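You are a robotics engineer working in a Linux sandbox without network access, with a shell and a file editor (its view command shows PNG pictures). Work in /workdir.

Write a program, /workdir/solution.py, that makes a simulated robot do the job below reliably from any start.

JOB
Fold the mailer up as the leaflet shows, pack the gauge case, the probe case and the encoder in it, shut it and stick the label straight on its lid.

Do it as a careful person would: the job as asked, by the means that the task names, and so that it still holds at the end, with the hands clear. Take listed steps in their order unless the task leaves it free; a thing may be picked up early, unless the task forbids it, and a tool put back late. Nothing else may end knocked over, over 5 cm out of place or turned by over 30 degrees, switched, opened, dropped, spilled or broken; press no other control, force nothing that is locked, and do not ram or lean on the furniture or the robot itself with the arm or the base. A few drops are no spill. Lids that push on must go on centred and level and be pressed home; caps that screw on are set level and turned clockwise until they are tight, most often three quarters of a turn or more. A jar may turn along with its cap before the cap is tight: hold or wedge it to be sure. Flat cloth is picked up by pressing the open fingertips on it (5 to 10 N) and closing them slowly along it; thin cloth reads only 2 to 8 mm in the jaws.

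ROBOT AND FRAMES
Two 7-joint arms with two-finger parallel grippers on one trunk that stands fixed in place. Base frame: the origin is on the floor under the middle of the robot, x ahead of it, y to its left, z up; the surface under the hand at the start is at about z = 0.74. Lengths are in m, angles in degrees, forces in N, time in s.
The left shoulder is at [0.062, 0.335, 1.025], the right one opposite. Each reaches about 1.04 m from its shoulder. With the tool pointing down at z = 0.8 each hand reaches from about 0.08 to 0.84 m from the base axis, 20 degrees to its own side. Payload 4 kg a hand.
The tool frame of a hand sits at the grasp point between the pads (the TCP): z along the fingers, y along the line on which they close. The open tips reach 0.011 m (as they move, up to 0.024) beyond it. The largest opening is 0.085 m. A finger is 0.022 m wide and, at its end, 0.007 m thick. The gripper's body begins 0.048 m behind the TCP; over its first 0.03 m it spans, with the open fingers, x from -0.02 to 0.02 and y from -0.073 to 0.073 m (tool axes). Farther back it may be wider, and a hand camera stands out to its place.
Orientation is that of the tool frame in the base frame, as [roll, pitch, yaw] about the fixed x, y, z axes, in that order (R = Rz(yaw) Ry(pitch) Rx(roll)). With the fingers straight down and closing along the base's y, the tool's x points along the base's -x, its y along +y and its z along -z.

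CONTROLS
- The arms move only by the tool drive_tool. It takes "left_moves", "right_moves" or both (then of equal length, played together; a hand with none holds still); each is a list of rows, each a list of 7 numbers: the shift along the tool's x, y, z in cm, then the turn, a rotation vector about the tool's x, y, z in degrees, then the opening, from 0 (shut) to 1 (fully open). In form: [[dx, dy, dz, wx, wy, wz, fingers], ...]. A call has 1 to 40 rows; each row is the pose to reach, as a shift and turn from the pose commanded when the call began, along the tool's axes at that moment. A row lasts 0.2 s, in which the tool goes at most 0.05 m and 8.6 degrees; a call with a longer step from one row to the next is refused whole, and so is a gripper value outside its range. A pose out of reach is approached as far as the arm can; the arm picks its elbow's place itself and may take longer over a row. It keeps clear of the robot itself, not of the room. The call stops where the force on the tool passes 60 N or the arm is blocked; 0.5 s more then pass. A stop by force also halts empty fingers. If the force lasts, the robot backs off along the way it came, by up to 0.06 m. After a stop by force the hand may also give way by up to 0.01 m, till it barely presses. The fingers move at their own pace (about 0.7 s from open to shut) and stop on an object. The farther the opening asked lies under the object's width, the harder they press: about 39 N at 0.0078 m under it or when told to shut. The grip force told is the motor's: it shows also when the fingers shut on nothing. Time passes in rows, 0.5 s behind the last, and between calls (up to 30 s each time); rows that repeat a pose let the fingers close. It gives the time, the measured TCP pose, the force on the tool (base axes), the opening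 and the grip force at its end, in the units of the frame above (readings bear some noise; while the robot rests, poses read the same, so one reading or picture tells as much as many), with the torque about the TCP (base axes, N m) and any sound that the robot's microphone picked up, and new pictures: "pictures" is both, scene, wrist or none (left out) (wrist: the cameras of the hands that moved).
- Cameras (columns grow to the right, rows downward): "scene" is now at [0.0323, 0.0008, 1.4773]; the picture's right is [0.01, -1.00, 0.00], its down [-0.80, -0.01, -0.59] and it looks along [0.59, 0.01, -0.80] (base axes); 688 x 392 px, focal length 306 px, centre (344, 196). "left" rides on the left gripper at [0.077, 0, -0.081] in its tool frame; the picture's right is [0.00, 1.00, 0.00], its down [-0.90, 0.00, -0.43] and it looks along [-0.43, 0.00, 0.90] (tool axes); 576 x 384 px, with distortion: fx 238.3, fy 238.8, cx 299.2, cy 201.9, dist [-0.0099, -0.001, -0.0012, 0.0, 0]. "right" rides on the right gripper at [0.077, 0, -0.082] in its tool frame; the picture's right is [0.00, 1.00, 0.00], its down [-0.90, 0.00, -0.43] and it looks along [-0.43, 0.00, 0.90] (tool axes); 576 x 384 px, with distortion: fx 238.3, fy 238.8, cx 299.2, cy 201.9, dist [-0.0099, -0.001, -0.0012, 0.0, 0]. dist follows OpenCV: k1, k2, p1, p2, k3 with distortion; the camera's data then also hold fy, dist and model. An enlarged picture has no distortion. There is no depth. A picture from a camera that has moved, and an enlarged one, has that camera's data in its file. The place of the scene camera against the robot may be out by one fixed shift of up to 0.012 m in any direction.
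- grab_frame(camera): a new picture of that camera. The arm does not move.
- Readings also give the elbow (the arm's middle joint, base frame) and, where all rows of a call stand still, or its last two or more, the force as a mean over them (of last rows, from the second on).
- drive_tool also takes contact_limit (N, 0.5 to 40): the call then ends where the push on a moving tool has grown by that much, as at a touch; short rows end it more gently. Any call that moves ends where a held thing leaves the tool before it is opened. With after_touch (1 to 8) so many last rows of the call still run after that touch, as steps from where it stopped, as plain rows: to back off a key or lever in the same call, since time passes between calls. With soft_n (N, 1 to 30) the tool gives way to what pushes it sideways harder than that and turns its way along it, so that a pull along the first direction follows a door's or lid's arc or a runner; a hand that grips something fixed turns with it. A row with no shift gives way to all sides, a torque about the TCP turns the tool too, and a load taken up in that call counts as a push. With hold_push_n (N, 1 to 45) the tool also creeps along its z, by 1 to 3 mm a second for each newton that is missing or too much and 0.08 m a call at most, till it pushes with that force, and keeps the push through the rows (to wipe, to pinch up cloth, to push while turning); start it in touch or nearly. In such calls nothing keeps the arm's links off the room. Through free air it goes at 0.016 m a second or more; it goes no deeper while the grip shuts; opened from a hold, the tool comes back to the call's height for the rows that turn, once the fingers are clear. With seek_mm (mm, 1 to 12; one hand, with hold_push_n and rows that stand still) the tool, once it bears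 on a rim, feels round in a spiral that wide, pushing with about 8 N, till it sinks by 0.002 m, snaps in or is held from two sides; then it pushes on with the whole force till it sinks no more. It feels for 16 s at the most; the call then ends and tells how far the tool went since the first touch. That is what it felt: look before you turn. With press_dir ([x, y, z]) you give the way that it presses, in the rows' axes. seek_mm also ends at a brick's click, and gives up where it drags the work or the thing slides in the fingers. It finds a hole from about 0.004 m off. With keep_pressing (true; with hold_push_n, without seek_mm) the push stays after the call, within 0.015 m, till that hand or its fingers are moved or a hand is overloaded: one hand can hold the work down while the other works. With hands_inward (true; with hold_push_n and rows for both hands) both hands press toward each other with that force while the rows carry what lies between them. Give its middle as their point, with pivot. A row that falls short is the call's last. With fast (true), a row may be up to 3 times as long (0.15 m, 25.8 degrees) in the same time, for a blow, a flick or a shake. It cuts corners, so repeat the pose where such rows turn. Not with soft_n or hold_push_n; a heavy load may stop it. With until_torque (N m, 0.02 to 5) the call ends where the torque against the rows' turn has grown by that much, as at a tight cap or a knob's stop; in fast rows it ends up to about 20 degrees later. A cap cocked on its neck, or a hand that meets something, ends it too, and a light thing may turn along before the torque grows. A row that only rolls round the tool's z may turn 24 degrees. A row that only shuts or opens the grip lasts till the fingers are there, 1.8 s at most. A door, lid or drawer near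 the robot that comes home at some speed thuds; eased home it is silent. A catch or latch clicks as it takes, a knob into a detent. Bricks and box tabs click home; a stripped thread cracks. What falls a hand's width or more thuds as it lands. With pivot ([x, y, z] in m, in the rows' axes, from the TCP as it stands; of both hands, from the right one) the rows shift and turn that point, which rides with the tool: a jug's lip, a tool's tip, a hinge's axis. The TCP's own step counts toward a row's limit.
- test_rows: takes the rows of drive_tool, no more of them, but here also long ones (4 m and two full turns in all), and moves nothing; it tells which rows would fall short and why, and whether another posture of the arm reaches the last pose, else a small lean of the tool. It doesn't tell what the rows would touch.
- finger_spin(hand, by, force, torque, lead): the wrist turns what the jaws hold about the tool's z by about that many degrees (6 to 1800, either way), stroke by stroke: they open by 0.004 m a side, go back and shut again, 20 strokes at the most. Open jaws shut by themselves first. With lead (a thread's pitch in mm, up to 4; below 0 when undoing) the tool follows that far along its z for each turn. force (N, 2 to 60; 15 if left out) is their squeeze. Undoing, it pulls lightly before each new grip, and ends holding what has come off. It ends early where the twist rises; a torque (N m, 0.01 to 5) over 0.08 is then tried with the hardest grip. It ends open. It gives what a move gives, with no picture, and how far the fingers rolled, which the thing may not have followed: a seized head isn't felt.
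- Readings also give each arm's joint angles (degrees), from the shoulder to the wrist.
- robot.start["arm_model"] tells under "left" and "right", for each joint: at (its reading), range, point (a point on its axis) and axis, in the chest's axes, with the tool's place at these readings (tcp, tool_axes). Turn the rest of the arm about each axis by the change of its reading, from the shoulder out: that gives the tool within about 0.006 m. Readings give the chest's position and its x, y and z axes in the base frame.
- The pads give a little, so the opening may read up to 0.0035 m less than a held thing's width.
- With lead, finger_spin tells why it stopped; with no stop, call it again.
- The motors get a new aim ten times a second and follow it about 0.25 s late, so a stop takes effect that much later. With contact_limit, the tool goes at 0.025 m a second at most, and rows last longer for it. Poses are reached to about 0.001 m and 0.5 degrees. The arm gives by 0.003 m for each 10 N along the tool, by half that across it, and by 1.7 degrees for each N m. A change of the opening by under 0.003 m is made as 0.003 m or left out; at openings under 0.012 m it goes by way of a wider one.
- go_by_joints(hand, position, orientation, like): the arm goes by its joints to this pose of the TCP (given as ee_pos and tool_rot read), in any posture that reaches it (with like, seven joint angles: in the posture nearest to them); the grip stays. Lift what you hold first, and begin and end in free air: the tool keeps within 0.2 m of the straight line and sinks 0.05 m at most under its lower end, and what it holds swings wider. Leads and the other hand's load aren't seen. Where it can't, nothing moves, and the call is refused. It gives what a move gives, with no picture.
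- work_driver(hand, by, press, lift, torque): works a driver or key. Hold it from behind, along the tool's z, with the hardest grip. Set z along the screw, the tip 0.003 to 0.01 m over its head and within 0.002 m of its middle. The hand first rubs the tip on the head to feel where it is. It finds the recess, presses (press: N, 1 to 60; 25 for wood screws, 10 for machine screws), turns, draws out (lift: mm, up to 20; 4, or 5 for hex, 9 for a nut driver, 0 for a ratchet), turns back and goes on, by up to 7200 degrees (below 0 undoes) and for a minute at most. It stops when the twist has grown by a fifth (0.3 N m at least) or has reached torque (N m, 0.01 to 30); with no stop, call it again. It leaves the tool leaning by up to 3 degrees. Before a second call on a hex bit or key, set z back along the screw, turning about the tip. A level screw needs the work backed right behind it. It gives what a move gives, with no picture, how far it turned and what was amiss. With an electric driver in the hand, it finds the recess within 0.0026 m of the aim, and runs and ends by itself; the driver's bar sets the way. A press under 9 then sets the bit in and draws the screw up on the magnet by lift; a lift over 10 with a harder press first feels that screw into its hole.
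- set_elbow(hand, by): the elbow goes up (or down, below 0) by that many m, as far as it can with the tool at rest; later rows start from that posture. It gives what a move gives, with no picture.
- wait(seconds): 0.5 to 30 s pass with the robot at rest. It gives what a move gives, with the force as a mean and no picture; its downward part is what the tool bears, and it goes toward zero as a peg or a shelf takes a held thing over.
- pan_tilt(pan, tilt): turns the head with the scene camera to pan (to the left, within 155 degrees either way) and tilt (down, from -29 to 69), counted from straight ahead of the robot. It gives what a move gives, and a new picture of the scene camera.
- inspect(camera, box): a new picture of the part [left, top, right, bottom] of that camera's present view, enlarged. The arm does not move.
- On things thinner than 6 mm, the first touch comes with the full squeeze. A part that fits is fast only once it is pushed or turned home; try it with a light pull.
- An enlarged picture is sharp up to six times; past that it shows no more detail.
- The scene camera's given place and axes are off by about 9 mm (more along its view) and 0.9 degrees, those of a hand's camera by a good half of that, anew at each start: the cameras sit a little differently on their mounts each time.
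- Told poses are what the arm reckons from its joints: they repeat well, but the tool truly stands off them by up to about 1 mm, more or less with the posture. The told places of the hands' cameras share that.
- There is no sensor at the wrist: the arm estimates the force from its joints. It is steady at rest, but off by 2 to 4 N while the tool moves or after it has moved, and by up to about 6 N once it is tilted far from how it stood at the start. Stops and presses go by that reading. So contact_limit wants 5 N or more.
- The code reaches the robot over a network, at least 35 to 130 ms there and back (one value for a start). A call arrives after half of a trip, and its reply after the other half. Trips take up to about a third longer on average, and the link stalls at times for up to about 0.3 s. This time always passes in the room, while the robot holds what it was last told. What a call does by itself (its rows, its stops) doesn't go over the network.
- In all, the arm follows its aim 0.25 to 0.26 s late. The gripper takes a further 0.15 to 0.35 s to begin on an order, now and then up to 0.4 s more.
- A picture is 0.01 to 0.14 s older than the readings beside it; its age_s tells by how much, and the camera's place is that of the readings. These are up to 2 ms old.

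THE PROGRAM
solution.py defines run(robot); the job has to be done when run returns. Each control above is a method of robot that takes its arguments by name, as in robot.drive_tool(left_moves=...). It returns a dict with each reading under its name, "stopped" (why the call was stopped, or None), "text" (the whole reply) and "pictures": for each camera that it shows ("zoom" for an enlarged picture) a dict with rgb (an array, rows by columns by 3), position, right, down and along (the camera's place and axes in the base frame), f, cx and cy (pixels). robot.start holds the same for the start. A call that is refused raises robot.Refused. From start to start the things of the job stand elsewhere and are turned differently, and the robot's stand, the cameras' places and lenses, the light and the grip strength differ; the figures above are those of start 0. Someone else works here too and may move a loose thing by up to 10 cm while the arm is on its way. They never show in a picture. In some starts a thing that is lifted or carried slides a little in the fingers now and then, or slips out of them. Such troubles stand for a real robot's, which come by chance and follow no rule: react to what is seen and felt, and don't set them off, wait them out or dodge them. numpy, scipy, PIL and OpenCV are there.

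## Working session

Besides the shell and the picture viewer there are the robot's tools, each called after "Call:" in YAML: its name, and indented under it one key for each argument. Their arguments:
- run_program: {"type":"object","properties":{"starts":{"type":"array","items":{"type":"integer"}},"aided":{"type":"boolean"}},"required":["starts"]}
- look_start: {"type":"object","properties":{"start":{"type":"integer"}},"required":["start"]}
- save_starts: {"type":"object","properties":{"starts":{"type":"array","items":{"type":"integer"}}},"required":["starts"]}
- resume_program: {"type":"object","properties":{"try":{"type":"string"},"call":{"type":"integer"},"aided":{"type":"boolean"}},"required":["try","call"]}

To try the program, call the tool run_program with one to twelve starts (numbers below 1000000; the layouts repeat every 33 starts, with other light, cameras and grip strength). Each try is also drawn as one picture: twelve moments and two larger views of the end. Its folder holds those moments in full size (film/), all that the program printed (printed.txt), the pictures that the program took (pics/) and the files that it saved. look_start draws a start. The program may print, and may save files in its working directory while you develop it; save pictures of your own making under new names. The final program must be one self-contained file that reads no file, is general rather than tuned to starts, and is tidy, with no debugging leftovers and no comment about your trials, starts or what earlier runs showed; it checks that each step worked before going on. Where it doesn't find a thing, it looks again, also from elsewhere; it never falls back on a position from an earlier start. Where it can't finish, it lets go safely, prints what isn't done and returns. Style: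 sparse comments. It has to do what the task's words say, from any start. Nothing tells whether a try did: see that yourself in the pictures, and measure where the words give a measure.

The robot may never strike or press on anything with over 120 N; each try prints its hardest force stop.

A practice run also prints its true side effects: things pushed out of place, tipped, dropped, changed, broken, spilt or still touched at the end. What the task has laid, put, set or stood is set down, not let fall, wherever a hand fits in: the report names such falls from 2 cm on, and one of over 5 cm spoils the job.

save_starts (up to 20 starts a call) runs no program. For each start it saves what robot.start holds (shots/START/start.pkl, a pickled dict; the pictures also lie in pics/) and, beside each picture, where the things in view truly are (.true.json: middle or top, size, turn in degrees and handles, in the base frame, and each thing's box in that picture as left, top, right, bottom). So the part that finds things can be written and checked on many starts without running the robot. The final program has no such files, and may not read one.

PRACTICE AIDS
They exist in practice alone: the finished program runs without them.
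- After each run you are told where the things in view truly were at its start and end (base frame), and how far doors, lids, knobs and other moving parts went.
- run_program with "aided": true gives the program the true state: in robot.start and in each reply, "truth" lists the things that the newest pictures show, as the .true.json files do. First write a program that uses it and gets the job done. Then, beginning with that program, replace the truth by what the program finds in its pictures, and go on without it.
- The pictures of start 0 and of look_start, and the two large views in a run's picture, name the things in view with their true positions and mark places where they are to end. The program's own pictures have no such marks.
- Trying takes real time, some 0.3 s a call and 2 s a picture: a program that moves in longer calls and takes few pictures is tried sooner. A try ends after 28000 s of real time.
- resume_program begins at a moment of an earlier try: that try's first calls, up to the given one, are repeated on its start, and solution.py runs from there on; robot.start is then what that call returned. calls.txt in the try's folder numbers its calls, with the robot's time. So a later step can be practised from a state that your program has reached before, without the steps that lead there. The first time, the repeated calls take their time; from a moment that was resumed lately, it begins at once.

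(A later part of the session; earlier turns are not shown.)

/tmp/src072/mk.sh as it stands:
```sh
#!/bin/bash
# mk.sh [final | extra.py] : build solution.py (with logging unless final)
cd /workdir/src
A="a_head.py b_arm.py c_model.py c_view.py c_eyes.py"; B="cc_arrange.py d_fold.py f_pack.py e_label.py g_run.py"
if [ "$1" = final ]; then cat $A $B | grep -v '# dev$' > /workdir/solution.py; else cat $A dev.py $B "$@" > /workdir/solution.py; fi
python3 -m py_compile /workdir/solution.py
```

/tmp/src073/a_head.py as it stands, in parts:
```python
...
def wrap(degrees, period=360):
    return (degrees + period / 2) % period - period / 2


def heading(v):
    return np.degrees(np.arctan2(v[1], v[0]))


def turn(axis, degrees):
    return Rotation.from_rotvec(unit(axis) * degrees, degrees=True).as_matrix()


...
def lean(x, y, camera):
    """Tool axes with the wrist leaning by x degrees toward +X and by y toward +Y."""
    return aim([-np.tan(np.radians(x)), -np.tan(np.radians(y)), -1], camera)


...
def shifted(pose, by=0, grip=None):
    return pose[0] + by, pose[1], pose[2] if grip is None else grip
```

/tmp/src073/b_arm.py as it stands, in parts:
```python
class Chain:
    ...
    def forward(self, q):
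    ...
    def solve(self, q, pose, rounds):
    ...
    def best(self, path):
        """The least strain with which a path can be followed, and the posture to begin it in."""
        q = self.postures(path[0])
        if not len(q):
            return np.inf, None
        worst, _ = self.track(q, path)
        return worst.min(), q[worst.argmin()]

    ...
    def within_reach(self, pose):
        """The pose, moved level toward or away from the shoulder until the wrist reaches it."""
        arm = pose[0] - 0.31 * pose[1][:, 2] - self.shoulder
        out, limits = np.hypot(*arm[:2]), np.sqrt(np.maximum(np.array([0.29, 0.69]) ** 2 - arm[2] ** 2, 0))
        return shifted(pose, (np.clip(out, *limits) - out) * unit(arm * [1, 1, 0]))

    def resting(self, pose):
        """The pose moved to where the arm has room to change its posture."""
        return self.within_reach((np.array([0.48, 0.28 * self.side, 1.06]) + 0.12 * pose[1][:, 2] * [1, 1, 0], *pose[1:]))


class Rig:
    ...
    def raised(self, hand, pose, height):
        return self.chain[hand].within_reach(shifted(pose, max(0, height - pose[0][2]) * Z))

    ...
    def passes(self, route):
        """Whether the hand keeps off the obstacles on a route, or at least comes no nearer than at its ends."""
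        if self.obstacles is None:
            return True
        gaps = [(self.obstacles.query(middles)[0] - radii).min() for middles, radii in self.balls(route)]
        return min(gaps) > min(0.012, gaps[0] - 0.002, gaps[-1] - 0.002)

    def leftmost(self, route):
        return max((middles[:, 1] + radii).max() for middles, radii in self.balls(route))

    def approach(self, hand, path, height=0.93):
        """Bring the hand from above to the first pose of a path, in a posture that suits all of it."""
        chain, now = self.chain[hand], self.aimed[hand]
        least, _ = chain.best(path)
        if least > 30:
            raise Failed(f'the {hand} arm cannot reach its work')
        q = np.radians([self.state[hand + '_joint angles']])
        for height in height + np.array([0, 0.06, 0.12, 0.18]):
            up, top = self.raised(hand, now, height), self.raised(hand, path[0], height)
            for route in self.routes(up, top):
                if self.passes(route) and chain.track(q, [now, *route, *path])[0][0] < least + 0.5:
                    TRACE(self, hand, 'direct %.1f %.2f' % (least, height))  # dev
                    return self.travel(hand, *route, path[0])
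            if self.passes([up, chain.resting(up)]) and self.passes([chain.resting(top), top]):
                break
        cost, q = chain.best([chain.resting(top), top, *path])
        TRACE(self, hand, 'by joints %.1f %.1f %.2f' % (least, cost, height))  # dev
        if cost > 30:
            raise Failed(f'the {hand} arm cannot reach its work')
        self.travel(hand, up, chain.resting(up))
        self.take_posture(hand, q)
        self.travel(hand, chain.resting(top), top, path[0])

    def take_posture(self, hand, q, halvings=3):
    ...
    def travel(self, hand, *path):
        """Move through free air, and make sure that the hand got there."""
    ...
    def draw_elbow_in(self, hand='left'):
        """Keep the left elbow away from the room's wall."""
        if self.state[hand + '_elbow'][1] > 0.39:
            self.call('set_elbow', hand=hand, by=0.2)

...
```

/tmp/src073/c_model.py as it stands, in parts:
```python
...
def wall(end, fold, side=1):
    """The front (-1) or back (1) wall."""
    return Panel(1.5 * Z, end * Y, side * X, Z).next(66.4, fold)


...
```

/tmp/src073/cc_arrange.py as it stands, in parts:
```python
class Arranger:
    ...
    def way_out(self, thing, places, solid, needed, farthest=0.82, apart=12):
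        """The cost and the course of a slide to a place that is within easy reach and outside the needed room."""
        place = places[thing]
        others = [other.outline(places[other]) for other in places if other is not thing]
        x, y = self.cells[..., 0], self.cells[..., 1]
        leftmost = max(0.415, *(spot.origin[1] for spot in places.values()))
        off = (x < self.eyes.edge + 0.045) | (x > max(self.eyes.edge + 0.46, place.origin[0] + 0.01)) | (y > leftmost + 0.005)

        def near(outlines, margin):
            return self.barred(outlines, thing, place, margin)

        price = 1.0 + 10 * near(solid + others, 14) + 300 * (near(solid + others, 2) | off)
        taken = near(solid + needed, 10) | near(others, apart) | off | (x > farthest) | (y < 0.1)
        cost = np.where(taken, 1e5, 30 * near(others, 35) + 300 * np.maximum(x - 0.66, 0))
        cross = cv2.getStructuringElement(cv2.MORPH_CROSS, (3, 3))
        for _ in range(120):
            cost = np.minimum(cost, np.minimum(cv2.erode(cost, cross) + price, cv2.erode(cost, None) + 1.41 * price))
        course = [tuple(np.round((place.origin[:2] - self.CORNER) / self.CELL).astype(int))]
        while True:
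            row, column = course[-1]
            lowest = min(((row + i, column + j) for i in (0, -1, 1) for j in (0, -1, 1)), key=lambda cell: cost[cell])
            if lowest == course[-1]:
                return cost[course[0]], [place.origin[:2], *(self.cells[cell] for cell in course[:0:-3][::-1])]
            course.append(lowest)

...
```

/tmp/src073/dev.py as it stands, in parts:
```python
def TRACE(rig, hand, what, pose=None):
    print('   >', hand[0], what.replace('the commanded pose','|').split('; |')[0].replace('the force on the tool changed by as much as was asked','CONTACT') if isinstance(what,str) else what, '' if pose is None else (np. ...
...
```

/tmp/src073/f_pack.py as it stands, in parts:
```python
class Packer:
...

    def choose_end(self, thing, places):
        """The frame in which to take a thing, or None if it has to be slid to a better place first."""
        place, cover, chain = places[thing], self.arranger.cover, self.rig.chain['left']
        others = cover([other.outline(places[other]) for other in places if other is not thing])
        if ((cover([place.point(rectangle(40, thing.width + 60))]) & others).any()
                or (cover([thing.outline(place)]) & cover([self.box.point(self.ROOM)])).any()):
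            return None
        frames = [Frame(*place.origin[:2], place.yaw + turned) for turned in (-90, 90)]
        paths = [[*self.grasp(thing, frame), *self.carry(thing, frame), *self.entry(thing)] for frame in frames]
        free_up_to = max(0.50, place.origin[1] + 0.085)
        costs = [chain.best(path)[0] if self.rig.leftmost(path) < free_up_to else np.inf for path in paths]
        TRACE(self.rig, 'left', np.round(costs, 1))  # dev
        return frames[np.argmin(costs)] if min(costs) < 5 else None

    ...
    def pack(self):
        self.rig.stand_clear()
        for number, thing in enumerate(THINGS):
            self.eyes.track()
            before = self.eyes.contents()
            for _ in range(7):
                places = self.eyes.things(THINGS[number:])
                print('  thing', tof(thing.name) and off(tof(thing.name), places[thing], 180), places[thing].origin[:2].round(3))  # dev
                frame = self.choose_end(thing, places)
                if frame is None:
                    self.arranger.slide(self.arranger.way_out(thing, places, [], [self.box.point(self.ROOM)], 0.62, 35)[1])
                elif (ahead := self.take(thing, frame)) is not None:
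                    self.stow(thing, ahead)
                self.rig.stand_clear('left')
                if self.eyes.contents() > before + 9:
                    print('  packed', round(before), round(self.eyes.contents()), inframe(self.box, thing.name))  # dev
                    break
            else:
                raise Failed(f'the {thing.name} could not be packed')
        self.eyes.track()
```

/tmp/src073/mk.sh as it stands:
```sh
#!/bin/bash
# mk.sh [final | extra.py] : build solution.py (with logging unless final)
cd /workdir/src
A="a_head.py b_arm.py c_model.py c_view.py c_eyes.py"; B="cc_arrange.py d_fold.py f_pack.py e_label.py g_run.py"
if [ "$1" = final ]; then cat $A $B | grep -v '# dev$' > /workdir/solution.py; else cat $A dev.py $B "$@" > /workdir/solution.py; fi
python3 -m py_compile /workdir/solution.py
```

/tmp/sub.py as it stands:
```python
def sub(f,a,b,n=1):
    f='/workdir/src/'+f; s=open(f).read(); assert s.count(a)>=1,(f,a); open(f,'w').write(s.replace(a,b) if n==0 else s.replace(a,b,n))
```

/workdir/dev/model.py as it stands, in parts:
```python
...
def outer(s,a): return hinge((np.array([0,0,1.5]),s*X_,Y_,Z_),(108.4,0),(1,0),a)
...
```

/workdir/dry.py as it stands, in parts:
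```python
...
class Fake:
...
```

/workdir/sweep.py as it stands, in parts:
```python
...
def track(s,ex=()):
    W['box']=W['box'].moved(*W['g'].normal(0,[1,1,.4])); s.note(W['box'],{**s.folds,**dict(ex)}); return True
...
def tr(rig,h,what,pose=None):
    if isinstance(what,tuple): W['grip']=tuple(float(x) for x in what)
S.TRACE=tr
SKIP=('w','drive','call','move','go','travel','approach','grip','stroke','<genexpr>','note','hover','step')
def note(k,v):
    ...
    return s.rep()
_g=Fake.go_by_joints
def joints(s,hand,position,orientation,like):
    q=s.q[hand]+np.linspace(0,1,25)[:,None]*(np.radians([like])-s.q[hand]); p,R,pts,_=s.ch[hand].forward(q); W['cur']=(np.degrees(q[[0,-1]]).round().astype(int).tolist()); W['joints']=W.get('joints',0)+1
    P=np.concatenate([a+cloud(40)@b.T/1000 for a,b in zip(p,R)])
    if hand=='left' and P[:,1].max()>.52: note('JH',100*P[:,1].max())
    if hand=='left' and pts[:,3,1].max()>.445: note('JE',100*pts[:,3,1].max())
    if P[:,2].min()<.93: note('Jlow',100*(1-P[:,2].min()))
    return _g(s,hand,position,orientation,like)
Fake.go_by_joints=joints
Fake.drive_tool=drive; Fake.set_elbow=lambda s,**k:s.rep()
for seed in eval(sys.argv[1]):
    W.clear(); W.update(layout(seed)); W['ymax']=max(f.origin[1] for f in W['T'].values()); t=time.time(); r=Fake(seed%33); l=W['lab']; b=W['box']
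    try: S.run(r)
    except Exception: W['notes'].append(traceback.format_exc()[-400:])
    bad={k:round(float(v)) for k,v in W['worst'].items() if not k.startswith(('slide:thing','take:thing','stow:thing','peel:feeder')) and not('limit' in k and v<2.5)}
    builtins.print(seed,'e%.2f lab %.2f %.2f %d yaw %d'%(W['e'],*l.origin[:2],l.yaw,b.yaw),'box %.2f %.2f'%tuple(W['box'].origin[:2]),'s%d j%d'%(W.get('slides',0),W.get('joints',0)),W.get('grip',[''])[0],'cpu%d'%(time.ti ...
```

```bash
cd /workdir/src; python3 - <<'EOF'
import sys; sys.path.insert(0,'/tmp')
from sub import sub
s=open('b_arm.py').read()
f='b_arm.py' if 'def approach' in s else 'a_head.py'
sub(f, '''    def approach(self, hand, path, height=0.93):
''','''    def effort(self, hand, route):
        """The worst strain on a route from where the hand stands, and the posture at its end."""
        worst, q = self.chain[hand].track(np.radians([self.state[hand + '_joint angles']]), [self.aimed[hand], *route])
        return worst[0], q[0]

    def approach(self, hand, path, height=0.93, slack=0.5):
''')
sub(f, '''        q = np.radians([self.state[hand + '_joint angles']])
        for height in height''','''        for height in height''')
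sub(f, "chain.track(q, [now, *route, *path])[0][0] < least + 0.5:", "self.effort(hand, [*route, *path])[0] < least + slack:")
sub(f, '''        self.travel(hand, up, chain.resting(up))
        self.take_posture(hand, q)
        self.travel(hand, chain.resting(top), top, path[0])
''','''        self.make_room(hand, up, q)
        self.take_posture(hand, q)
        self.travel(hand, chain.resting(top), top, path[0])

    def make_room(self, hand, up, q):
        """Rise, and go to a place from which the joints can swing into this posture clear of the mailer and the wall."""
        chain = self.chain[hand]

        def risk(route):
            strain, start = self.effort(hand, route)
            positions, axes, joints, _ = chain.forward(np.linspace(start, q, 12))
            swing = [(*pose, up[2]) for pose in zip(positions, axes)]
            beyond = max(self.leftmost(swing) - 0.50, joints[:, 3, 1].max() - 0.43, 0)
            return not self.passes(route + swing), max(strain, 1) + 100 * beyond

        rests = [chain.resting((up[0], turn(Z, yaw) @ up[1], up[2])) for yaw in (0, -40, 40, -80, 80)]
        routes = [[up, shifted(rest, -inward * chain.side * Y)] for inward in (0, 0.05) for rest in rests]
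        TRACE(self, hand, f'room {routes.index(min(routes, key=risk))} {risk(routes[0])} {min(map(risk, routes))}') if 0 else 0  # dev
        self.travel(hand, *min(routes, key=risk))
''')
sub(f, '''            chain, now = self.chain[hand], self.aimed[hand]
            place = np.array([0.42, 0.36 * chain.side, 1.10])
            if np.linalg.norm(now[0] - place) > 0.01:
                q = np.radians([self.state[hand + '_joint angles']])
                yaws = wrap(heading(now[1][:, 0]) + np.array([0, -30, 30, -60, 60, -90, 90]))
                poses = [(place, lean(0, 0, turn(Z, yaw) @ X), now[2]) for yaw in yaws if abs(yaw) < 118]
                poses.append(chain.within_reach((place, *now[1:])))
                routes = [[self.raised(hand, now, height), pose] for height in (0.95, 1.08) for pose in poses]
                routes.sort(key=lambda route: (not self.passes(route), round(chain.track(q, [now, *route])[0][0])))
                self.travel(hand, *routes[0])
                self.draw_elbow_in(hand)
''','''            now, place = self.aimed[hand], np.array([0.42, 0.36 * self.chain[hand].side, 1.10])
            if np.linalg.norm(now[0] - place) > 0.01:
                yaws = wrap(heading(now[1][:, 0]) + np.array([0, -30, 30, -60, 60, -90, 90]))
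                poses = [(place, lean(0, 0, turn(Z, yaw) @ X), now[2]) for yaw in yaws if abs(yaw) < 118]
                easiest = min(poses, key=lambda pose: round(self.effort(hand, [self.raised(hand, now, 0.95), pose])[0]))
                self.approach(hand, [easiest], 0.95, slack=2)
                self.draw_elbow_in(hand)
''')
EOF
sed -i "/TRACE(self, hand, f'room /d" b_arm.py
cd ..; src/mk.sh; sed -i "s/SKIP=('w',/SKIP=('w','joints','take_posture',/" sweep.py
export OMP_NUM_THREADS=1; (python3 sweep.py "range(3300,3317)" > /tmp/sw1.txt &  python3 sweep.py "range(3317,3333)" > /tmp/sw2.txt; wait); cat /tmp/sw1.txt /tmp/sw2.txt | sed 's/lab .* box/box/'
```

```text
3300 e0.37 box 0.49 0.03 s2 j26 1.2 cpu27 {'roll_side:elb': 44}
3301 e0.37 box 0.48 0.03 s3 j26 2.0 cpu24 
3302 e0.39 box 0.49 0.04 s2 j28 0.1 cpu22 {'take:lstrain': 5, 'take:elb': 49}
3303 e0.33 box 0.45 0.04 s3 j29 2.7 cpu22 {'calibrate:JE': 45, 'calibrate:elb': 45, 'take:Jlow': 9}
3304 e0.34 box 0.46 0.02 s1 j26 0.2 cpu20 {'take:elb': 44}
3305 e0.43 box 0.50 0.03 s1 j22 1.1 cpu21 
3306 e0.47 box 0.53 0.02 s1 j24 1.1 cpu20 {'roll_side:elb': 45}
3307 e0.40 box 0.50 0.04 s3 j26 0.2 cpu25 {'roll_side:elb': 44}
3308 e0.34 box 0.45 0.04 s1 j24 2.0 cpu23 {'stand_clear:wallH': 50}
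3309 e0.40 box 0.49 0.04 s2 j26 1.8 cpu20 {'take:elb': 45}
3310 e0.39 box 0.49 0.04 s1 j25 0.1 cpu23 
3311 e0.34 box 0.46 0.03 s3 j25 0.3 cpu16 {'make_room:elb': 46}
3312 e0.44 box 0.49 0.03 s2 j27 0.1 cpu22 {'make_room:elb': 46}
3313 e0.31 box 0.44 0.04 s1 j27 2.2 cpu26 {'make_room:lstrain': 5, 'make_room:elb': 49, 'take:elb': 46}
3314 e0.45 box 0.50 0.03 s3 j24 0.4 cpu28 
3315 e0.34 box 0.45 0.03 s3 j26 0.5 cpu25 {'take:elb': 45}
3316 e0.36 box 0.48 0.04 s3 j27 0.6 cpu19 
3317 e0.33 box 0.45 0.03 s3 j24 1.8 cpu22 {'make_room:elb': 46, 'stand_clear:elb': 44}
3318 e0.44 box 0.48 0.03 s2 j25 0.1 cpu24 {'roll_side:elb': 44, 'take:elb': 46}
3319 e0.38 box 0.49 0.05 s1 j27 2.0 cpu21 {'make_room:lstrain': 8, 'make_room:elb': 51, 'make_room:wallE': 23}
3320 e0.40 box 0.50 0.03 s3 j25 0.3 cpu24 {'take:elb': 47}
3321 e0.40 box 0.50 0.03 s2 j24 0.6 cpu19 {'make_room:elb': 47}
3322 e0.35 box 0.47 0.03 s1 j26 1.8 cpu21 {'make_room:elb': 47}
3323 e0.43 box 0.50 0.03 s2 j27 1.8 cpu23 {'make_room:lstrain': 12, 'make_room:elb': 54, 'make_room:wallE': 47, 'roll_side:elb': 44}
3324 e0.34 box 0.46 0.06 s0 j28 1.9 cpu22 {'fold_front_wall:elb': 44, 'take:elb': 47, 'take:lstrain': 4, 'stow:lstrain': 4}
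3325 e0.31 box 0.42 0.04 s1 j26 1.0 cpu22 
3326 e0.37 box 0.48 0.07 s4 j27 1.9 cpu19 
3327 e0.38 box 0.48 0.05 s1 j27 1.2 cpu22 {'stand_clear:wallH': 58, 'take:elb': 45}
3328 e0.40 box 0.49 0.04 s2 j28 1.0 cpu24 {'make_room:elb': 46, 'take:lstrain': 5, 'take:elb': 48}
3329 e0.33 box 0.44 0.06 s2 j27 2.7 cpu26 {'fold_front_wall:elb': 44}
3330 e0.32 box 0.43 0.04 s0 j25 2.3 cpu29 {'take:wallH': 76, 'stand_clear:rmiss': 9}
3331 e0.36 box 0.48 0.04 s1 j22 0.1 cpu23 
3332 e0.41 box 0.47 0.08 s3 j20 1.8 cpu25 {'make_room:lstrain': 6, 'make_room:elb': 50, 'make_room:wallE': 7, 'fold_front_wall:elb': 44}
```

```bash
cd /workdir; export OMP_NUM_THREADS=1; V=1 python3 sweep.py "[3302,3328,3320,3318,3313,3303]" | grep -v "feeder\|stand_clear\|fold_tray" | awk '{k=$1 $3 $4; if (k!=p) {if (l) print l; print} p=k; l=$0} END{print l}' | uniq | cut -c1-200
```

```text
lstrain 5 ['pack', 'take'] ([0.5, 0.26, 1.06], 139, [-36, 17, -51, 93, -174, -63, 27], [0.15, 0.41, 1.43])
llimit5 1 ['pack', 'take'] ([0.5, 0.26, 1.06], 139, [-36, 17, -51, 93, -174, -63, 27], [0.15, 0.41, 1.43])
elb 45 ['pack', 'take'] ([0.6, 0.31, 1.0], 139, [-31, 32, -45, 83, -164, -61, 28], [0.25, 0.45, 1.38])
elb 47 ['pack', 'take'] ([0.69, 0.35, 0.94], 139, [-27, 47, -40, 67, -159, -63, 33], [0.33, 0.47, 1.32])
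lstrain 4 ['pack', 'take'] ([0.72, 0.37, 0.92], 139, [-25, 52, -39, 60, -158, -64, 35], [0.36, 0.48, 1.29])
elb 48 ['pack', 'take'] ([0.72, 0.37, 0.92], 139, [-25, 52, -39, 60, -158, -64, 35], [0.36, 0.48, 1.29])
lstrain 4 ['pack', 'take'] ([0.75, 0.38, 0.9], 139, [-23, 57, -38, 52, -157, -67, 38], [0.38, 0.48, 1.25])
elb 48 ['pack', 'take'] ([0.75, 0.38, 0.9], 139, [-23, 57, -38, 52, -157, -67, 38], [0.38, 0.48, 1.25])
lstrain 4 ['pack', 'take'] ([0.75, 0.38, 0.87], 139, [-24, 59, -38, 54, -157, -63, 38], [0.39, 0.48, 1.24])
elb 48 ['pack', 'take'] ([0.75, 0.38, 0.87], 139, [-24, 59, -38, 54, -157, -63, 38], [0.39, 0.48, 1.24])
lstrain 5 ['pack', 'take'] ([0.75, 0.38, 0.84], 139, [-24, 61, -37, 56, -156, -60, 37], [0.39, 0.48, 1.23])
elb 48 ['pack', 'take'] ([0.75, 0.38, 0.84], 139, [-24, 61, -37, 56, -156, -60, 37], [0.39, 0.48, 1.23])
lstrain 5 ['pack', 'take'] ([0.75, 0.38, 0.81], 139, [-24, 63, -36, 58, -155, -56, 37], [0.4, 0.49, 1.22])
elb 49 ['pack', 'take'] ([0.75, 0.38, 0.81], 139, [-24, 63, -36, 58, -155, -56, 37], [0.4, 0.49, 1.22])
lstrain 5 ['pack', 'take'] ([0.75, 0.38, 0.8], 139, [-24, 64, -36, 58, -155, -55, 37], [0.4, 0.49, 1.21])
elb 49 ['pack', 'take'] ([0.75, 0.38, 0.8], 139, [-24, 64, -36, 58, -155, -55, 37], [0.4, 0.49, 1.21])
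lstrain 5 ['pack', 'take'] ([0.75, 0.38, 0.79], 139, [-23, 65, -36, 57, -155, -54, 37], [0.41, 0.49, 1.21])
elb 49 ['pack', 'take'] ([0.75, 0.38, 0.79], 139, [-23, 65, -36, 57, -155, -54, 37], [0.41, 0.49, 1.21])
lstrain 5 ['pack', 'take'] ([0.76, 0.38, 0.78], 139, [-23, 66, -35, 57, -154, -54, 37], [0.41, 0.48, 1.2])
elb 48 ['pack', 'take'] ([0.76, 0.38, 0.78], 139, [-23, 66, -35, 57, -154, -54, 37], [0.41, 0.48, 1.2])
lstrain 5 ['pack', 'take'] ([0.76, 0.38, 0.76], 139, [-22, 67, -35, 57, -154, -53, 37], [0.42, 0.48, 1.19])
elb 48 ['pack', 'take'] ([0.76, 0.38, 0.76], 139, [-22, 67, -35, 57, -154, -53, 37], [0.42, 0.48, 1.19])
lstrain 5 ['pack', 'take'] ([0.76, 0.38, 0.77], 139, [-23, 67, -35, 57, -154, -53, 37], [0.41, 0.48, 1.19])
elb 48 ['pack', 'take'] ([0.76, 0.38, 0.77], 139, [-23, 67, -35, 57, -154, -53, 37], [0.41, 0.48, 1.19])
lstrain 5 ['pack', 'take'] ([0.76, 0.38, 0.77], 139, [-23, 67, -35, 57, -154, -53, 37], [0.41, 0.48, 1.19])
elb 48 ['pack', 'take'] ([0.76, 0.38, 0.77], 139, [-23, 67, -35, 57, -154, -53, 37], [0.41, 0.48, 1.19])
lstrain 5 ['pack', 'take'] ([0.76, 0.38, 0.77], 139, [-23, 67, -35, 57, -154, -53, 37], [0.41, 0.48, 1.19])
elb 48 ['pack', 'take'] ([0.76, 0.38, 0.77], 139, [-23, 67, -35, 57, -154, -53, 37], [0.41, 0.48, 1.19])
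lstrain 5 ['pack', 'take'] ([0.76, 0.38, 0.77], 139, [-23, 67, -35, 57, -154, -53, 37], [0.41, 0.48, 1.19])
elb 48 ['pack', 'take'] ([0.76, 0.38, 0.77], 139, [-23, 67, -35, 57, -154, -53, 37], [0.41, 0.48, 1.19])
lstrain 5 ['pack', 'take'] ([0.76, 0.38, 0.77], 139, [-23, 67, -35, 57, -154, -53, 37], [0.41, 0.48, 1.19])
elb 48 ['pack', 'take'] ([0.76, 0.38, 0.77], 139, [-23, 67, -35, 57, -154, -53, 37], [0.41, 0.48, 1.19])
lstrain 5 ['pack', 'take'] ([0.76, 0.38, 0.78], 139, [-23, 66, -36, 57, -155, -55, 37], [0.41, 0.48, 1.2])
elb 48 ['pack', 'take'] ([0.76, 0.38, 0.78], 139, [-23, 66, -36, 57, -155, -55, 37], [0.41, 0.48, 1.2])
lstrain 5 ['pack', 'take'] ([0.76, 0.38, 0.8], 139, [-23, 65, -36, 56, -155, -56, 37], [0.41, 0.48, 1.21])
elb 48 ['pack', 'take'] ([0.76, 0.38, 0.8], 139, [-23, 65, -36, 56, -155, -56, 37], [0.41, 0.48, 1.21])
lstrain 5 ['pack', 'take'] ([0.74, 0.37, 0.8], 141, [-23, 62, -35, 62, -155, -52, 33], [0.4, 0.48, 1.23])
elb 48 ['pack', 'take'] ([0.74, 0.37, 0.8], 141, [-23, 62, -35, 62, -155, -52, 33], [0.4, 0.48, 1.23])
lstrain 4 ['pack', 'take'] ([0.72, 0.37, 0.8], 144, [-24, 59, -34, 68, -155, -48, 29], [0.39, 0.48, 1.24])
elb 48 ['pack', 'take'] ([0.72, 0.37, 0.8], 144, [-24, 59, -34, 68, -155, -48, 29], [0.39, 0.48, 1.24])
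lstrain 4 ['pack', 'take'] ([0.71, 0.36, 0.8], 146, [-24, 57, -33, 74, -155, -45, 25], [0.38, 0.48, 1.26])
elb 48 ['pack', 'take'] ([0.71, 0.36, 0.8], 146, [-24, 57, -33, 74, -155, -45, 25], [0.38, 0.48, 1.26])
elb 45 ['pack', 'take'] ([0.64, 0.34, 0.8], 156, [-21, 48, -27, 92, -156, -32, 9], [0.35, 0.45, 1.31])
3302 e0.39 lab 0.77 -0.35 -125 yaw -103 box 0.49 0.04 s2 j28 0.1 cpu23 {'take:lstrain': 5, 'take:elb': 49}
lstrain 5 ['pack', 'take'] ([0.5, 0.26, 1.06], 132, [-37, 18, -53, 92, -174, -65, 33], [0.16, 0.41, 1.43])
llimit5 1 ['pack', 'take'] ([0.5, 0.26, 1.06], 132, [-37, 18, -53, 92, -174, -65, 33], [0.16, 0.41, 1.43])
elb 44 ['pack', 'take'] ([0.57, 0.29, 1.02], 132, [-33, 29, -48, 85, -166, -63, 33], [0.22, 0.44, 1.39])
elb 47 ['pack', 'take'] ([0.67, 0.34, 0.96], 132, [-27, 45, -43, 69, -160, -65, 37], [0.32, 0.47, 1.33])
lstrain 4 ['pack', 'take'] ([0.7, 0.35, 0.94], 132, [-26, 50, -42, 61, -158, -67, 40], [0.35, 0.47, 1.3])
elb 47 ['pack', 'take'] ([0.7, 0.35, 0.94], 132, [-26, 50, -42, 61, -158, -67, 40], [0.35, 0.47, 1.3])
elb 47 ['pack', 'take'] ([0.77, 0.38, 0.87], 132, [-21, 64, -39, 43, -156, -70, 46], [0.41, 0.47, 1.21])
lstrain 4 ['pack', 'take'] ([0.77, 0.38, 0.84], 132, [-22, 66, -39, 45, -155, -67, 46], [0.41, 0.48, 1.2])
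elb 48 ['pack', 'take'] ([0.77, 0.38, 0.84], 132, [-22, 66, -39, 45, -155, -67, 46], [0.41, 0.48, 1.2])
lstrain 4 ['pack', 'take'] ([0.77, 0.38, 0.81], 132, [-22, 68, -38, 46, -155, -64, 46], [0.42, 0.48, 1.19])
elb 48 ['pack', 'take'] ([0.77, 0.38, 0.81], 132, [-22, 68, -38, 46, -155, -64, 46], [0.42, 0.48, 1.19])
lstrain 4 ['pack', 'take'] ([0.78, 0.38, 0.8], 132, [-21, 69, -38, 46, -155, -63, 46], [0.42, 0.48, 1.18])
elb 48 ['pack', 'take'] ([0.78, 0.38, 0.8], 132, [-21, 69, -38, 46, -155, -63, 46], [0.42, 0.48, 1.18])
lstrain 4 ['pack', 'take'] ([0.78, 0.38, 0.79], 132, [-21, 70, -38, 46, -154, -62, 46], [0.43, 0.48, 1.17])
elb 48 ['pack', 'take'] ([0.78, 0.38, 0.79], 132, [-21, 70, -38, 46, -154, -62, 46], [0.43, 0.48, 1.17])
elb 47 ['pack', 'take'] ([0.78, 0.38, 0.8], 132, [-20, 69, -38, 44, -155, -64, 46], [0.43, 0.47, 1.18])
lstrain 4 ['pack', 'take'] ([0.76, 0.37, 0.8], 135, [-22, 66, -37, 53, -155, -58, 40], [0.41, 0.48, 1.2])
elb 48 ['pack', 'take'] ([0.76, 0.37, 0.8], 135, [-22, 66, -37, 53, -155, -58, 40], [0.41, 0.48, 1.2])
lstrain 4 ['pack', 'take'] ([0.74, 0.37, 0.8], 138, [-23, 63, -36, 61, -155, -53, 35], [0.4, 0.48, 1.22])
elb 48 ['pack', 'take'] ([0.74, 0.37, 0.8], 138, [-23, 63, -36, 61, -155, -53, 35], [0.4, 0.48, 1.22])
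lstrain 4 ['pack', 'take'] ([0.72, 0.36, 0.8], 141, [-23, 60, -35, 67, -155, -49, 30], [0.39, 0.48, 1.24])
elb 48 ['pack', 'take'] ([0.72, 0.36, 0.8], 141, [-23, 60, -35, 67, -155, -49, 30], [0.39, 0.48, 1.24])
elb 44 ['pack', 'take'] ([0.63, 0.33, 0.8], 157, [-20, 47, -26, 94, -156, -30, 7], [0.34, 0.44, 1.32])
3328 e0.40 lab 0.60 -0.43 -115 yaw 78 box 0.49 0.04 s2 j28 1.0 cpu19 {'make_room:elb': 46, 'take:lstrain': 5, 'take:elb': 48}
elb 44 ['pack', 'take'] ([0.6, 0.3, 1.0], 144, [-29, 32, -44, 83, -163, -60, 21], [0.25, 0.44, 1.38])
elb 44 ['pack', 'take'] ([0.66, 0.34, 0.8], 159, [-20, 50, -27, 88, -154, -34, 5], [0.36, 0.44, 1.3])
3320 e0.40 lab 0.65 -0.49 -109 yaw -130 box 0.50 0.03 s3 j25 0.3 cpu20 {'take:elb': 47}
llimit5 0 ['pack', 'take'] ([0.51, 0.28, 1.06], 172, [-16, 11, -28, 95, -173, -60, -5], [0.14, 0.36, 1.44])
elb 44 ['pack', 'take'] ([0.71, 0.43, 0.92], 172, [-21, 45, -22, 67, -166, -56, 9], [0.33, 0.44, 1.32])
elb 45 ['pack', 'take'] ([0.7, 0.42, 0.8], 173, [-19, 52, -18, 78, -164, -38, 5], [0.37, 0.45, 1.29])
3318 e0.44 lab 0.73 -0.35 -114 yaw -86 box 0.48 0.03 s2 j25 0.1 cpu26 {'roll_side:elb': 44, 'take:elb': 46}
elb 44 ['pack', 'take'] ([0.6, 0.42, 0.93], -158, [-28, 33, -33, 93, 30, 48, 141], [0.26, 0.44, 1.38])
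elb 44 ['pack', 'take'] ([0.59, 0.42, 0.8], -161, [-23, 42, -23, 104, 42, 27, 133], [0.32, 0.44, 1.34])
3313 e0.31 lab 0.59 -0.40 -53 yaw -64 box 0.44 0.04 s1 j27 2.2 cpu24 {'make_room:lstrain': 5, 'make_room:elb': 49, 'take:elb': 46}
JE 45 ['calibrate'] [[-8, 17, -19, 85, 6, 79, 128], [-35, 29, -67, 84, 26, 85, 58]]
elb 45 ['calibrate'] ([0.48, 0.28, 1.06], -90, [-35, 29, -67, 84, 26, 85, 58], [0.22, 0.45, 1.4])
Jlow 9 ['take'] [[6, 7, 15, 121, 103, -36, -12], [-59, 56, -108, 109, 59, 53, 38]]
3303 e0.33 lab 0.47 -0.49 -93 yaw -121 box 0.45 0.04 s3 j29 2.7 cpu27 {'calibrate:JE': 45, 'calibrate:elb': 45, 'take:Jlow': 9}
```

```bash
cd /workdir/src; python3 - <<'EOF'
import sys; sys.path.insert(0,'/tmp')
from sub import sub
sub('f_pack.py','''    def choose_end(self, thing, places):''','''    def choose_end(self, thing, places, bearable):''')
sub('f_pack.py','''        costs = [chain.best(path)[0] if self.rig.leftmost(path) < free_up_to else np.inf for path in paths]
''','''        costs = [chain.best([chain.resting(path[0]), *path])[0] if self.rig.leftmost(path) < free_up_to else np.inf
                 for path in paths]
''')
sub('f_pack.py','if min(costs) < 5 else None','if min(costs) < bearable else None')
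sub('f_pack.py','''            for _ in range(7):
''','''            for bearable in (2.5, 3, 4, 5, 5, 8, 8):
''')
sub('f_pack.py','self.choose_end(thing, places)','self.choose_end(thing, places, bearable)')
EOF
cd ..; src/mk.sh; python3 - <<'EOF'
s=open('/workdir/sweep.py').read()
s=s.replace("Fake.set_elbow=lambda s,**k:s.rep()","""Fake.set_elbow=elbow""").replace("_g=Fake.go_by_joints\n","""_g=Fake.go_by_joints
def elbow(s,hand,by):
    ch=s.ch[hand]; q=s.q[hand]
    for _ in range(40):
        c,m,el=ch.solve(q+np.outer([0,.05,-.05],[0,0,1,0,0,0,0]),s.p[hand],4); ok=((c>ch.limits[:,0])&(c<ch.limits[:,1])).all(1); k=np.argmax(el[:,2]-9*~ok)
        if k==0: break
        q=c[k:k+1]
    s.q[hand]=q; return s.rep()
_r=Fake.rep
def rep(s):
    for h in s.ch: s.st[h+'_elbow']=s.ch[h].forward(s.q[h])[2][0,3].tolist()
    return _r(s)
Fake.rep=rep
""")
s=s.replace("if isinstance(what,tuple):","if isinstance(what,np.ndarray): W.setdefault('costs',[]).append(float(what.min()))\n    if isinstance(what,tuple):").replace("W.get('grip',[''])[0],","W.get('grip',[''])[0],W.get('costs'),")
open('/workdir/sweep.py','w').write(s)
EOF
export OMP_NUM_THREADS=1; (python3 sweep.py "range(3300,3317)" > /tmp/sw1.txt &  python3 sweep.py "range(3317,3333)" > /tmp/sw2.txt; wait); cat /tmp/sw1.txt /tmp/sw2.txt | sed 's/lab .* box/box/; s/cpu[0-9]*//'
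```

```text
3300 e0.37 box 0.49 0.03 s2 j26 1.2 [0.1, 0.3, 17654.2, 0.1]  {'roll_side:elb': 44}
3301 e0.37 box 0.48 0.03 s3 j26 2.0 [0.2, 0.2, 0.2]  
3302 e0.39 box 0.49 0.04 s3 j27 0.1 [1.0, 5.1, 0.5, 0.3]  
3303 e0.33 box 0.45 0.04 s3 j29 2.7 [0.4, 0.5, 0.5]  {'calibrate:JE': 45, 'calibrate:elb': 45, 'take:Jlow': 9}
3304 e0.34 box 0.46 0.02 s1 j26 0.2 [1.2, 0.8, 1.2]  {'take:elb': 44}
3305 e0.43 box 0.50 0.03 s1 j22 1.1 [0.3, 0.5, 153.6, 0.1]  
3306 e0.47 box 0.53 0.02 s1 j25 1.1 [0.1, 0.2, 0.3]  {'roll_side:elb': 45}
3307 e0.40 box 0.50 0.04 s3 j26 0.2 [0.5, 0.4, 0.1]  {'roll_side:elb': 44}
3308 e0.34 box 0.45 0.04 s1 j24 2.0 [2.4, 1.8, 19652.3, 0.5]  {'stand_clear:wallH': 50}
3309 e0.40 box 0.49 0.04 s2 j26 1.8 [0.2, 0.4, 1.7]  {'take:elb': 45}
3310 e0.39 box 0.49 0.04 s1 j25 0.1 [0.3, 0.5, 0.1]  
3311 e0.34 box 0.46 0.03 s3 j25 0.3 [0.7, 0.3, 0.3]  {'make_room:lstrain': 9}
3312 e0.44 box 0.49 0.03 s2 j27 0.1 [81.1, 0.1, 0.4, 0.1]  {'make_room:lstrain': 11}
3313 e0.31 box 0.44 0.04 s1 j26 2.2 [1.0, 2.4, 0.9]  {'take:elb': 46}
3314 e0.45 box 0.50 0.03 s3 j23 0.4 [0.1, 0.2, 0.1]  
3315 e0.34 box 0.45 0.03 s3 j26 0.5 [0.4, 1.9, 0.4]  {'take:elb': 45}
3316 e0.36 box 0.48 0.04 s3 j27 0.6 [0.3, 0.3, 0.3]  
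3317 e0.33 box 0.45 0.03 s3 j22 1.8 [0.5, 0.5, 0.6]  {'stand_clear:elb': 44}
3318 e0.44 box 0.48 0.03 s3 j26 0.1 [0.1, 3.5, 0.2, 0.1]  {'roll_side:elb': 44}
3319 e0.38 box 0.49 0.05 s1 j27 2.0 [0.1, 0.3, 0.8]  {'make_room:lstrain': 7}
3320 e0.40 box 0.50 0.03 s4 j23 0.3 [0.4, 0.4, 3.7, 0.1]  
3321 e0.40 box 0.50 0.03 s2 j24 0.6 [0.1, 0.3, 0.1]  
3322 e0.35 box 0.47 0.03 s1 j26 1.8 [0.3, 0.3, 0.7]  
3323 e0.43 box 0.50 0.03 s2 j27 1.8 [0.2, 0.3, 0.1]  {'make_room:lstrain': 5, 'roll_side:elb': 44}
3324 e0.34 box 0.46 0.06 s2 j29 1.9 [4.3, 3.8, 3.4, 1.0, 0.5]  {'fold_front_wall:elb': 44, 'take:elb': 47}
3325 e0.31 box 0.42 0.04 s1 j26 1.0 [1.0, 0.9, 0.9]  
3326 e0.37 box 0.48 0.07 s4 j26 1.9 [0.5, 19508.5, 0.5, 0.5]  
3327 e0.38 box 0.48 0.05 s1 j27 1.2 [0.2, 0.5, 1.8]  {'stand_clear:wallH': 58, 'take:elb': 45}
3328 e0.40 box 0.48 0.04 s3 j27 1.0 [0.2, 4.7, 0.2, 0.2]  {'make_room:lstrain': 9}
3329 e0.33 box 0.44 0.06 s2 j28 2.7 [0.8, 20276.4, 0.8, 0.8]  {'fold_front_wall:elb': 44}
3330 e0.32 box 0.43 0.04 s0 j25 2.3 [1.3, 0.8, 0.8]  {'take:wallH': 76, 'stand_clear:rmiss': 9}
3331 e0.36 box 0.48 0.04 s1 j23 0.1 [0.3, 0.3, 0.3]  
3332 e0.41 box 0.47 0.08 s3 j20 1.8 [0.6, 1.0, 0.7]  {'fold_front_wall:elb': 44}
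```

```bash
cd /workdir/src; python3 - <<'EOF'
import sys; sys.path.insert(0,'/tmp')
from sub import sub
sub('cc_arrange.py','30 * near(others, 35) + 300 * np.maximum(x - 0.66, 0))','30 * near(others, 35) + 300 * np.maximum(self.cells - (0.66, 0.46), 0).sum(-1))')
EOF
cd ..; src/mk.sh
export OMP_NUM_THREADS=1; (python3 sweep.py "range(3333,3355)" > /tmp/sw1.txt &  python3 sweep.py "list(range(3355,3366))+list(range(11))" > /tmp/sw2.txt; wait); cat /tmp/sw1.txt /tmp/sw2.txt | sed 's/lab .* box/box/; s/cpu[0-9]*//'
```

```text
3333 e0.37 box 0.49 0.04 s2 j26 1.2 [0.1, 0.3, 148.2, 0.1]  
3334 e0.36 box 0.49 0.03 s3 j24 2.0 [0.7, 0.3, 0.1]  {'roll_side:elb': 44, 'stand_clear:rmiss': 3}
3335 e0.39 box 0.50 0.03 s3 j27 0.1 [0.5, 318.2, 0.2, 0.3]  
3336 e0.34 box 0.47 0.03 s4 j25 2.2 [0.4, 0.4, 0.4]  {'calibrate:JE': 45, 'calibrate:elb': 45}
3337 e0.34 box 0.46 0.03 s1 j25 0.2 [1.8, 1.3, 0.9]  {'take:elb': 44}
3338 e0.42 box 0.50 0.04 s1 j24 1.2 [0.1, 0.5, 17679.5, 0.1]  {'roll_side:elb': 45}
3339 e0.46 box 0.51 0.04 s2 j23 1.1 [0.1, 0.4, 0.1]  
3340 e0.41 box 0.49 0.03 s3 j27 0.2 [0.1, 0.2, 0.1]  
3341 e0.34 box 0.45 0.04 s1 j24 2.4 [2.3, 1.7, 19454.4, 0.5]  {'stand_clear:wallH': 50}
3342 e0.39 box 0.49 0.03 s2 j25 1.7 [0.1, 0.4, 0.1]  {'roll_side:elb': 44}
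3343 e0.39 box 0.49 0.05 s1 j25 0.1 [0.2, 0.8, 0.2]  {'take:elb': 44}
3344 e0.35 box 0.47 0.04 s3 j27 0.3 [0.3, 0.3, 0.4]  {'make_room:lstrain': 9}
3345 e0.44 box 0.50 0.03 s2 j27 0.1 [17382.3, 0.1, 0.2, 0.6]  {'make_room:lstrain': 11, 'roll_side:elb': 45}
3346 e0.32 box 0.44 0.04 s1 j26 2.4 [0.8, 1.9, 0.7]  
3347 e0.45 box 0.50 0.03 s3 j25 0.4 [0.1, 0.2, 0.1]  
3348 e0.35 box 0.47 0.03 s3 j27 0.4 [0.3, 0.3, 0.9]  
3349 e0.36 box 0.48 0.05 s4 j29 0.6 [0.2, 0.6, 0.2]  
3350 e0.33 box 0.44 0.04 s3 j25 1.8 [0.7, 0.7, 0.7]  {'stand_clear:elb': 44, 'take:elb': 44}
3351 e0.43 box 0.49 0.04 s4 j27 0.1 [0.1, 18069.4, 0.2, 0.1]  
3352 e0.38 box 0.50 0.05 s1 j24 1.9 [0.2, 0.3, 0.7]  {'make_room:lstrain': 7}
3353 e0.39 box 0.50 0.03 s3 j23 0.3 [0.2, 0.4, 1.4]  {'take:elb': 44}
3354 e0.39 box 0.50 0.04 s1 j21 0.6 [0.1, 0.4, 0.1]  
3355 e0.36 box 0.48 0.03 s1 j24 2.0 [0.3, 0.3, 0.7]  
3356 e0.43 box 0.48 0.04 s2 j28 1.8 [0.2, 0.3, 0.2]  {'make_room:lstrain': 5}
3357 e0.35 box 0.46 0.07 s2 j28 1.9 [5.8, 3.5, 0.6, 0.6, 0.6]  
3358 e0.32 box 0.44 0.04 s1 j24 0.2 [0.9, 0.8, 0.8]  
3359 e0.38 box 0.47 0.07 s5 j29 2.1 [0.5, 1.0, 23.6, 0.5]  {'fold_front_wall:elb': 44}
3360 e0.38 box 0.49 0.05 s2 j26 1.1 [0.2, 0.4, 3.6, 0.1]  {'stand_clear:wallH': 58}
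3361 e0.40 box 0.49 0.03 s3 j27 1.0 [0.1, 4.9, 0.1, 0.1]  {'make_room:lstrain': 9}
3362 e0.32 box 0.44 0.06 s3 j29 2.8 [0.9, 20294.6, 0.8, 0.8]  {'fold_front_wall:elb': 44}
3363 e0.32 box 0.44 0.03 s1 j24 2.3 [4.4, 1.6, 0.7, 0.7]  {'take:elb': 45, 'stand_clear:rmiss': 5}
3364 e0.36 box 0.47 0.04 s1 j25 0.2 [0.2, 0.2, 0.2]  
3365 e0.41 box 0.48 0.08 s3 j21 1.9 [0.7, 1.5, 0.5]  {'fold_front_wall:elb': 45, 'take:elb': 45}
0 e0.44 box 0.50 0.05 s2 j27 0.1 [1.1, 18291.7, 0.3, 0.2]  
1 e0.32 box 0.45 0.05 s2 j25 1.8 [1.5, 0.6, 0.6]  {'take:elb': 44}
2 e0.34 box 0.39 0.08 s8 j20  [16.4, 16.4, 16.4, 16.4, 16.4, 16.5, 16.8]  {'crack_back_crease:rstrain': 6, 'fold_front_wall:JE': 49, 'fold_front_wall:lstrain': 6, 'fold_front_wall:elb': 49, 'fold_ear:JE': 53, 'fold_ear:lstrain': 14, 'fold_ear:elb': 55, 'fold_ear:wallE': 59, 'make_room:lstrain': 14, 'make_room:elb': 55, 'make_room:wallE': 59, 'crease_wing:JH': 52} ['pack'] Stopped: the gauge case could not be packed. Not done: pack the three things, shut the lid, stick the label on.
3 e0.42 box 0.49 0.04 s1 j21 1.2 [0.1, 0.3, 3.6, 0.1]  
4 e0.44 box 0.50 0.03 s1 j26 0.1 [17590.6, 0.1, 2.0, 0.3]  {'take:elb': 45}
5 e0.37 box 0.49 0.03 s2 j27 0.2 [3.5, 1.8, 3.7, 0.3, 0.1]  {'stand_clear:rmiss': 5}
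6 e0.42 box 0.50 0.02 s1 j24 2.2 [0.1, 0.9, 6.4, 0.1]  
7 e0.40 box 0.50 0.05 s0 j26 0.1 [1.3, 0.5, 0.4]  {'take:elb': 44}
8 e0.32 box 0.43 0.03 s2 j24 1.8 [1.0, 2.1, 0.9]  {'calibrate:JE': 45, 'calibrate:elb': 45}
9 e0.40 box 0.49 0.03 s1 j27 0.1 [0.2, 442.1, 0.1, 0.1]  
10 e0.37 box 0.48 0.04 s1 j27 0.2 [0.5, 234.0, 0.4, 0.1]  
```

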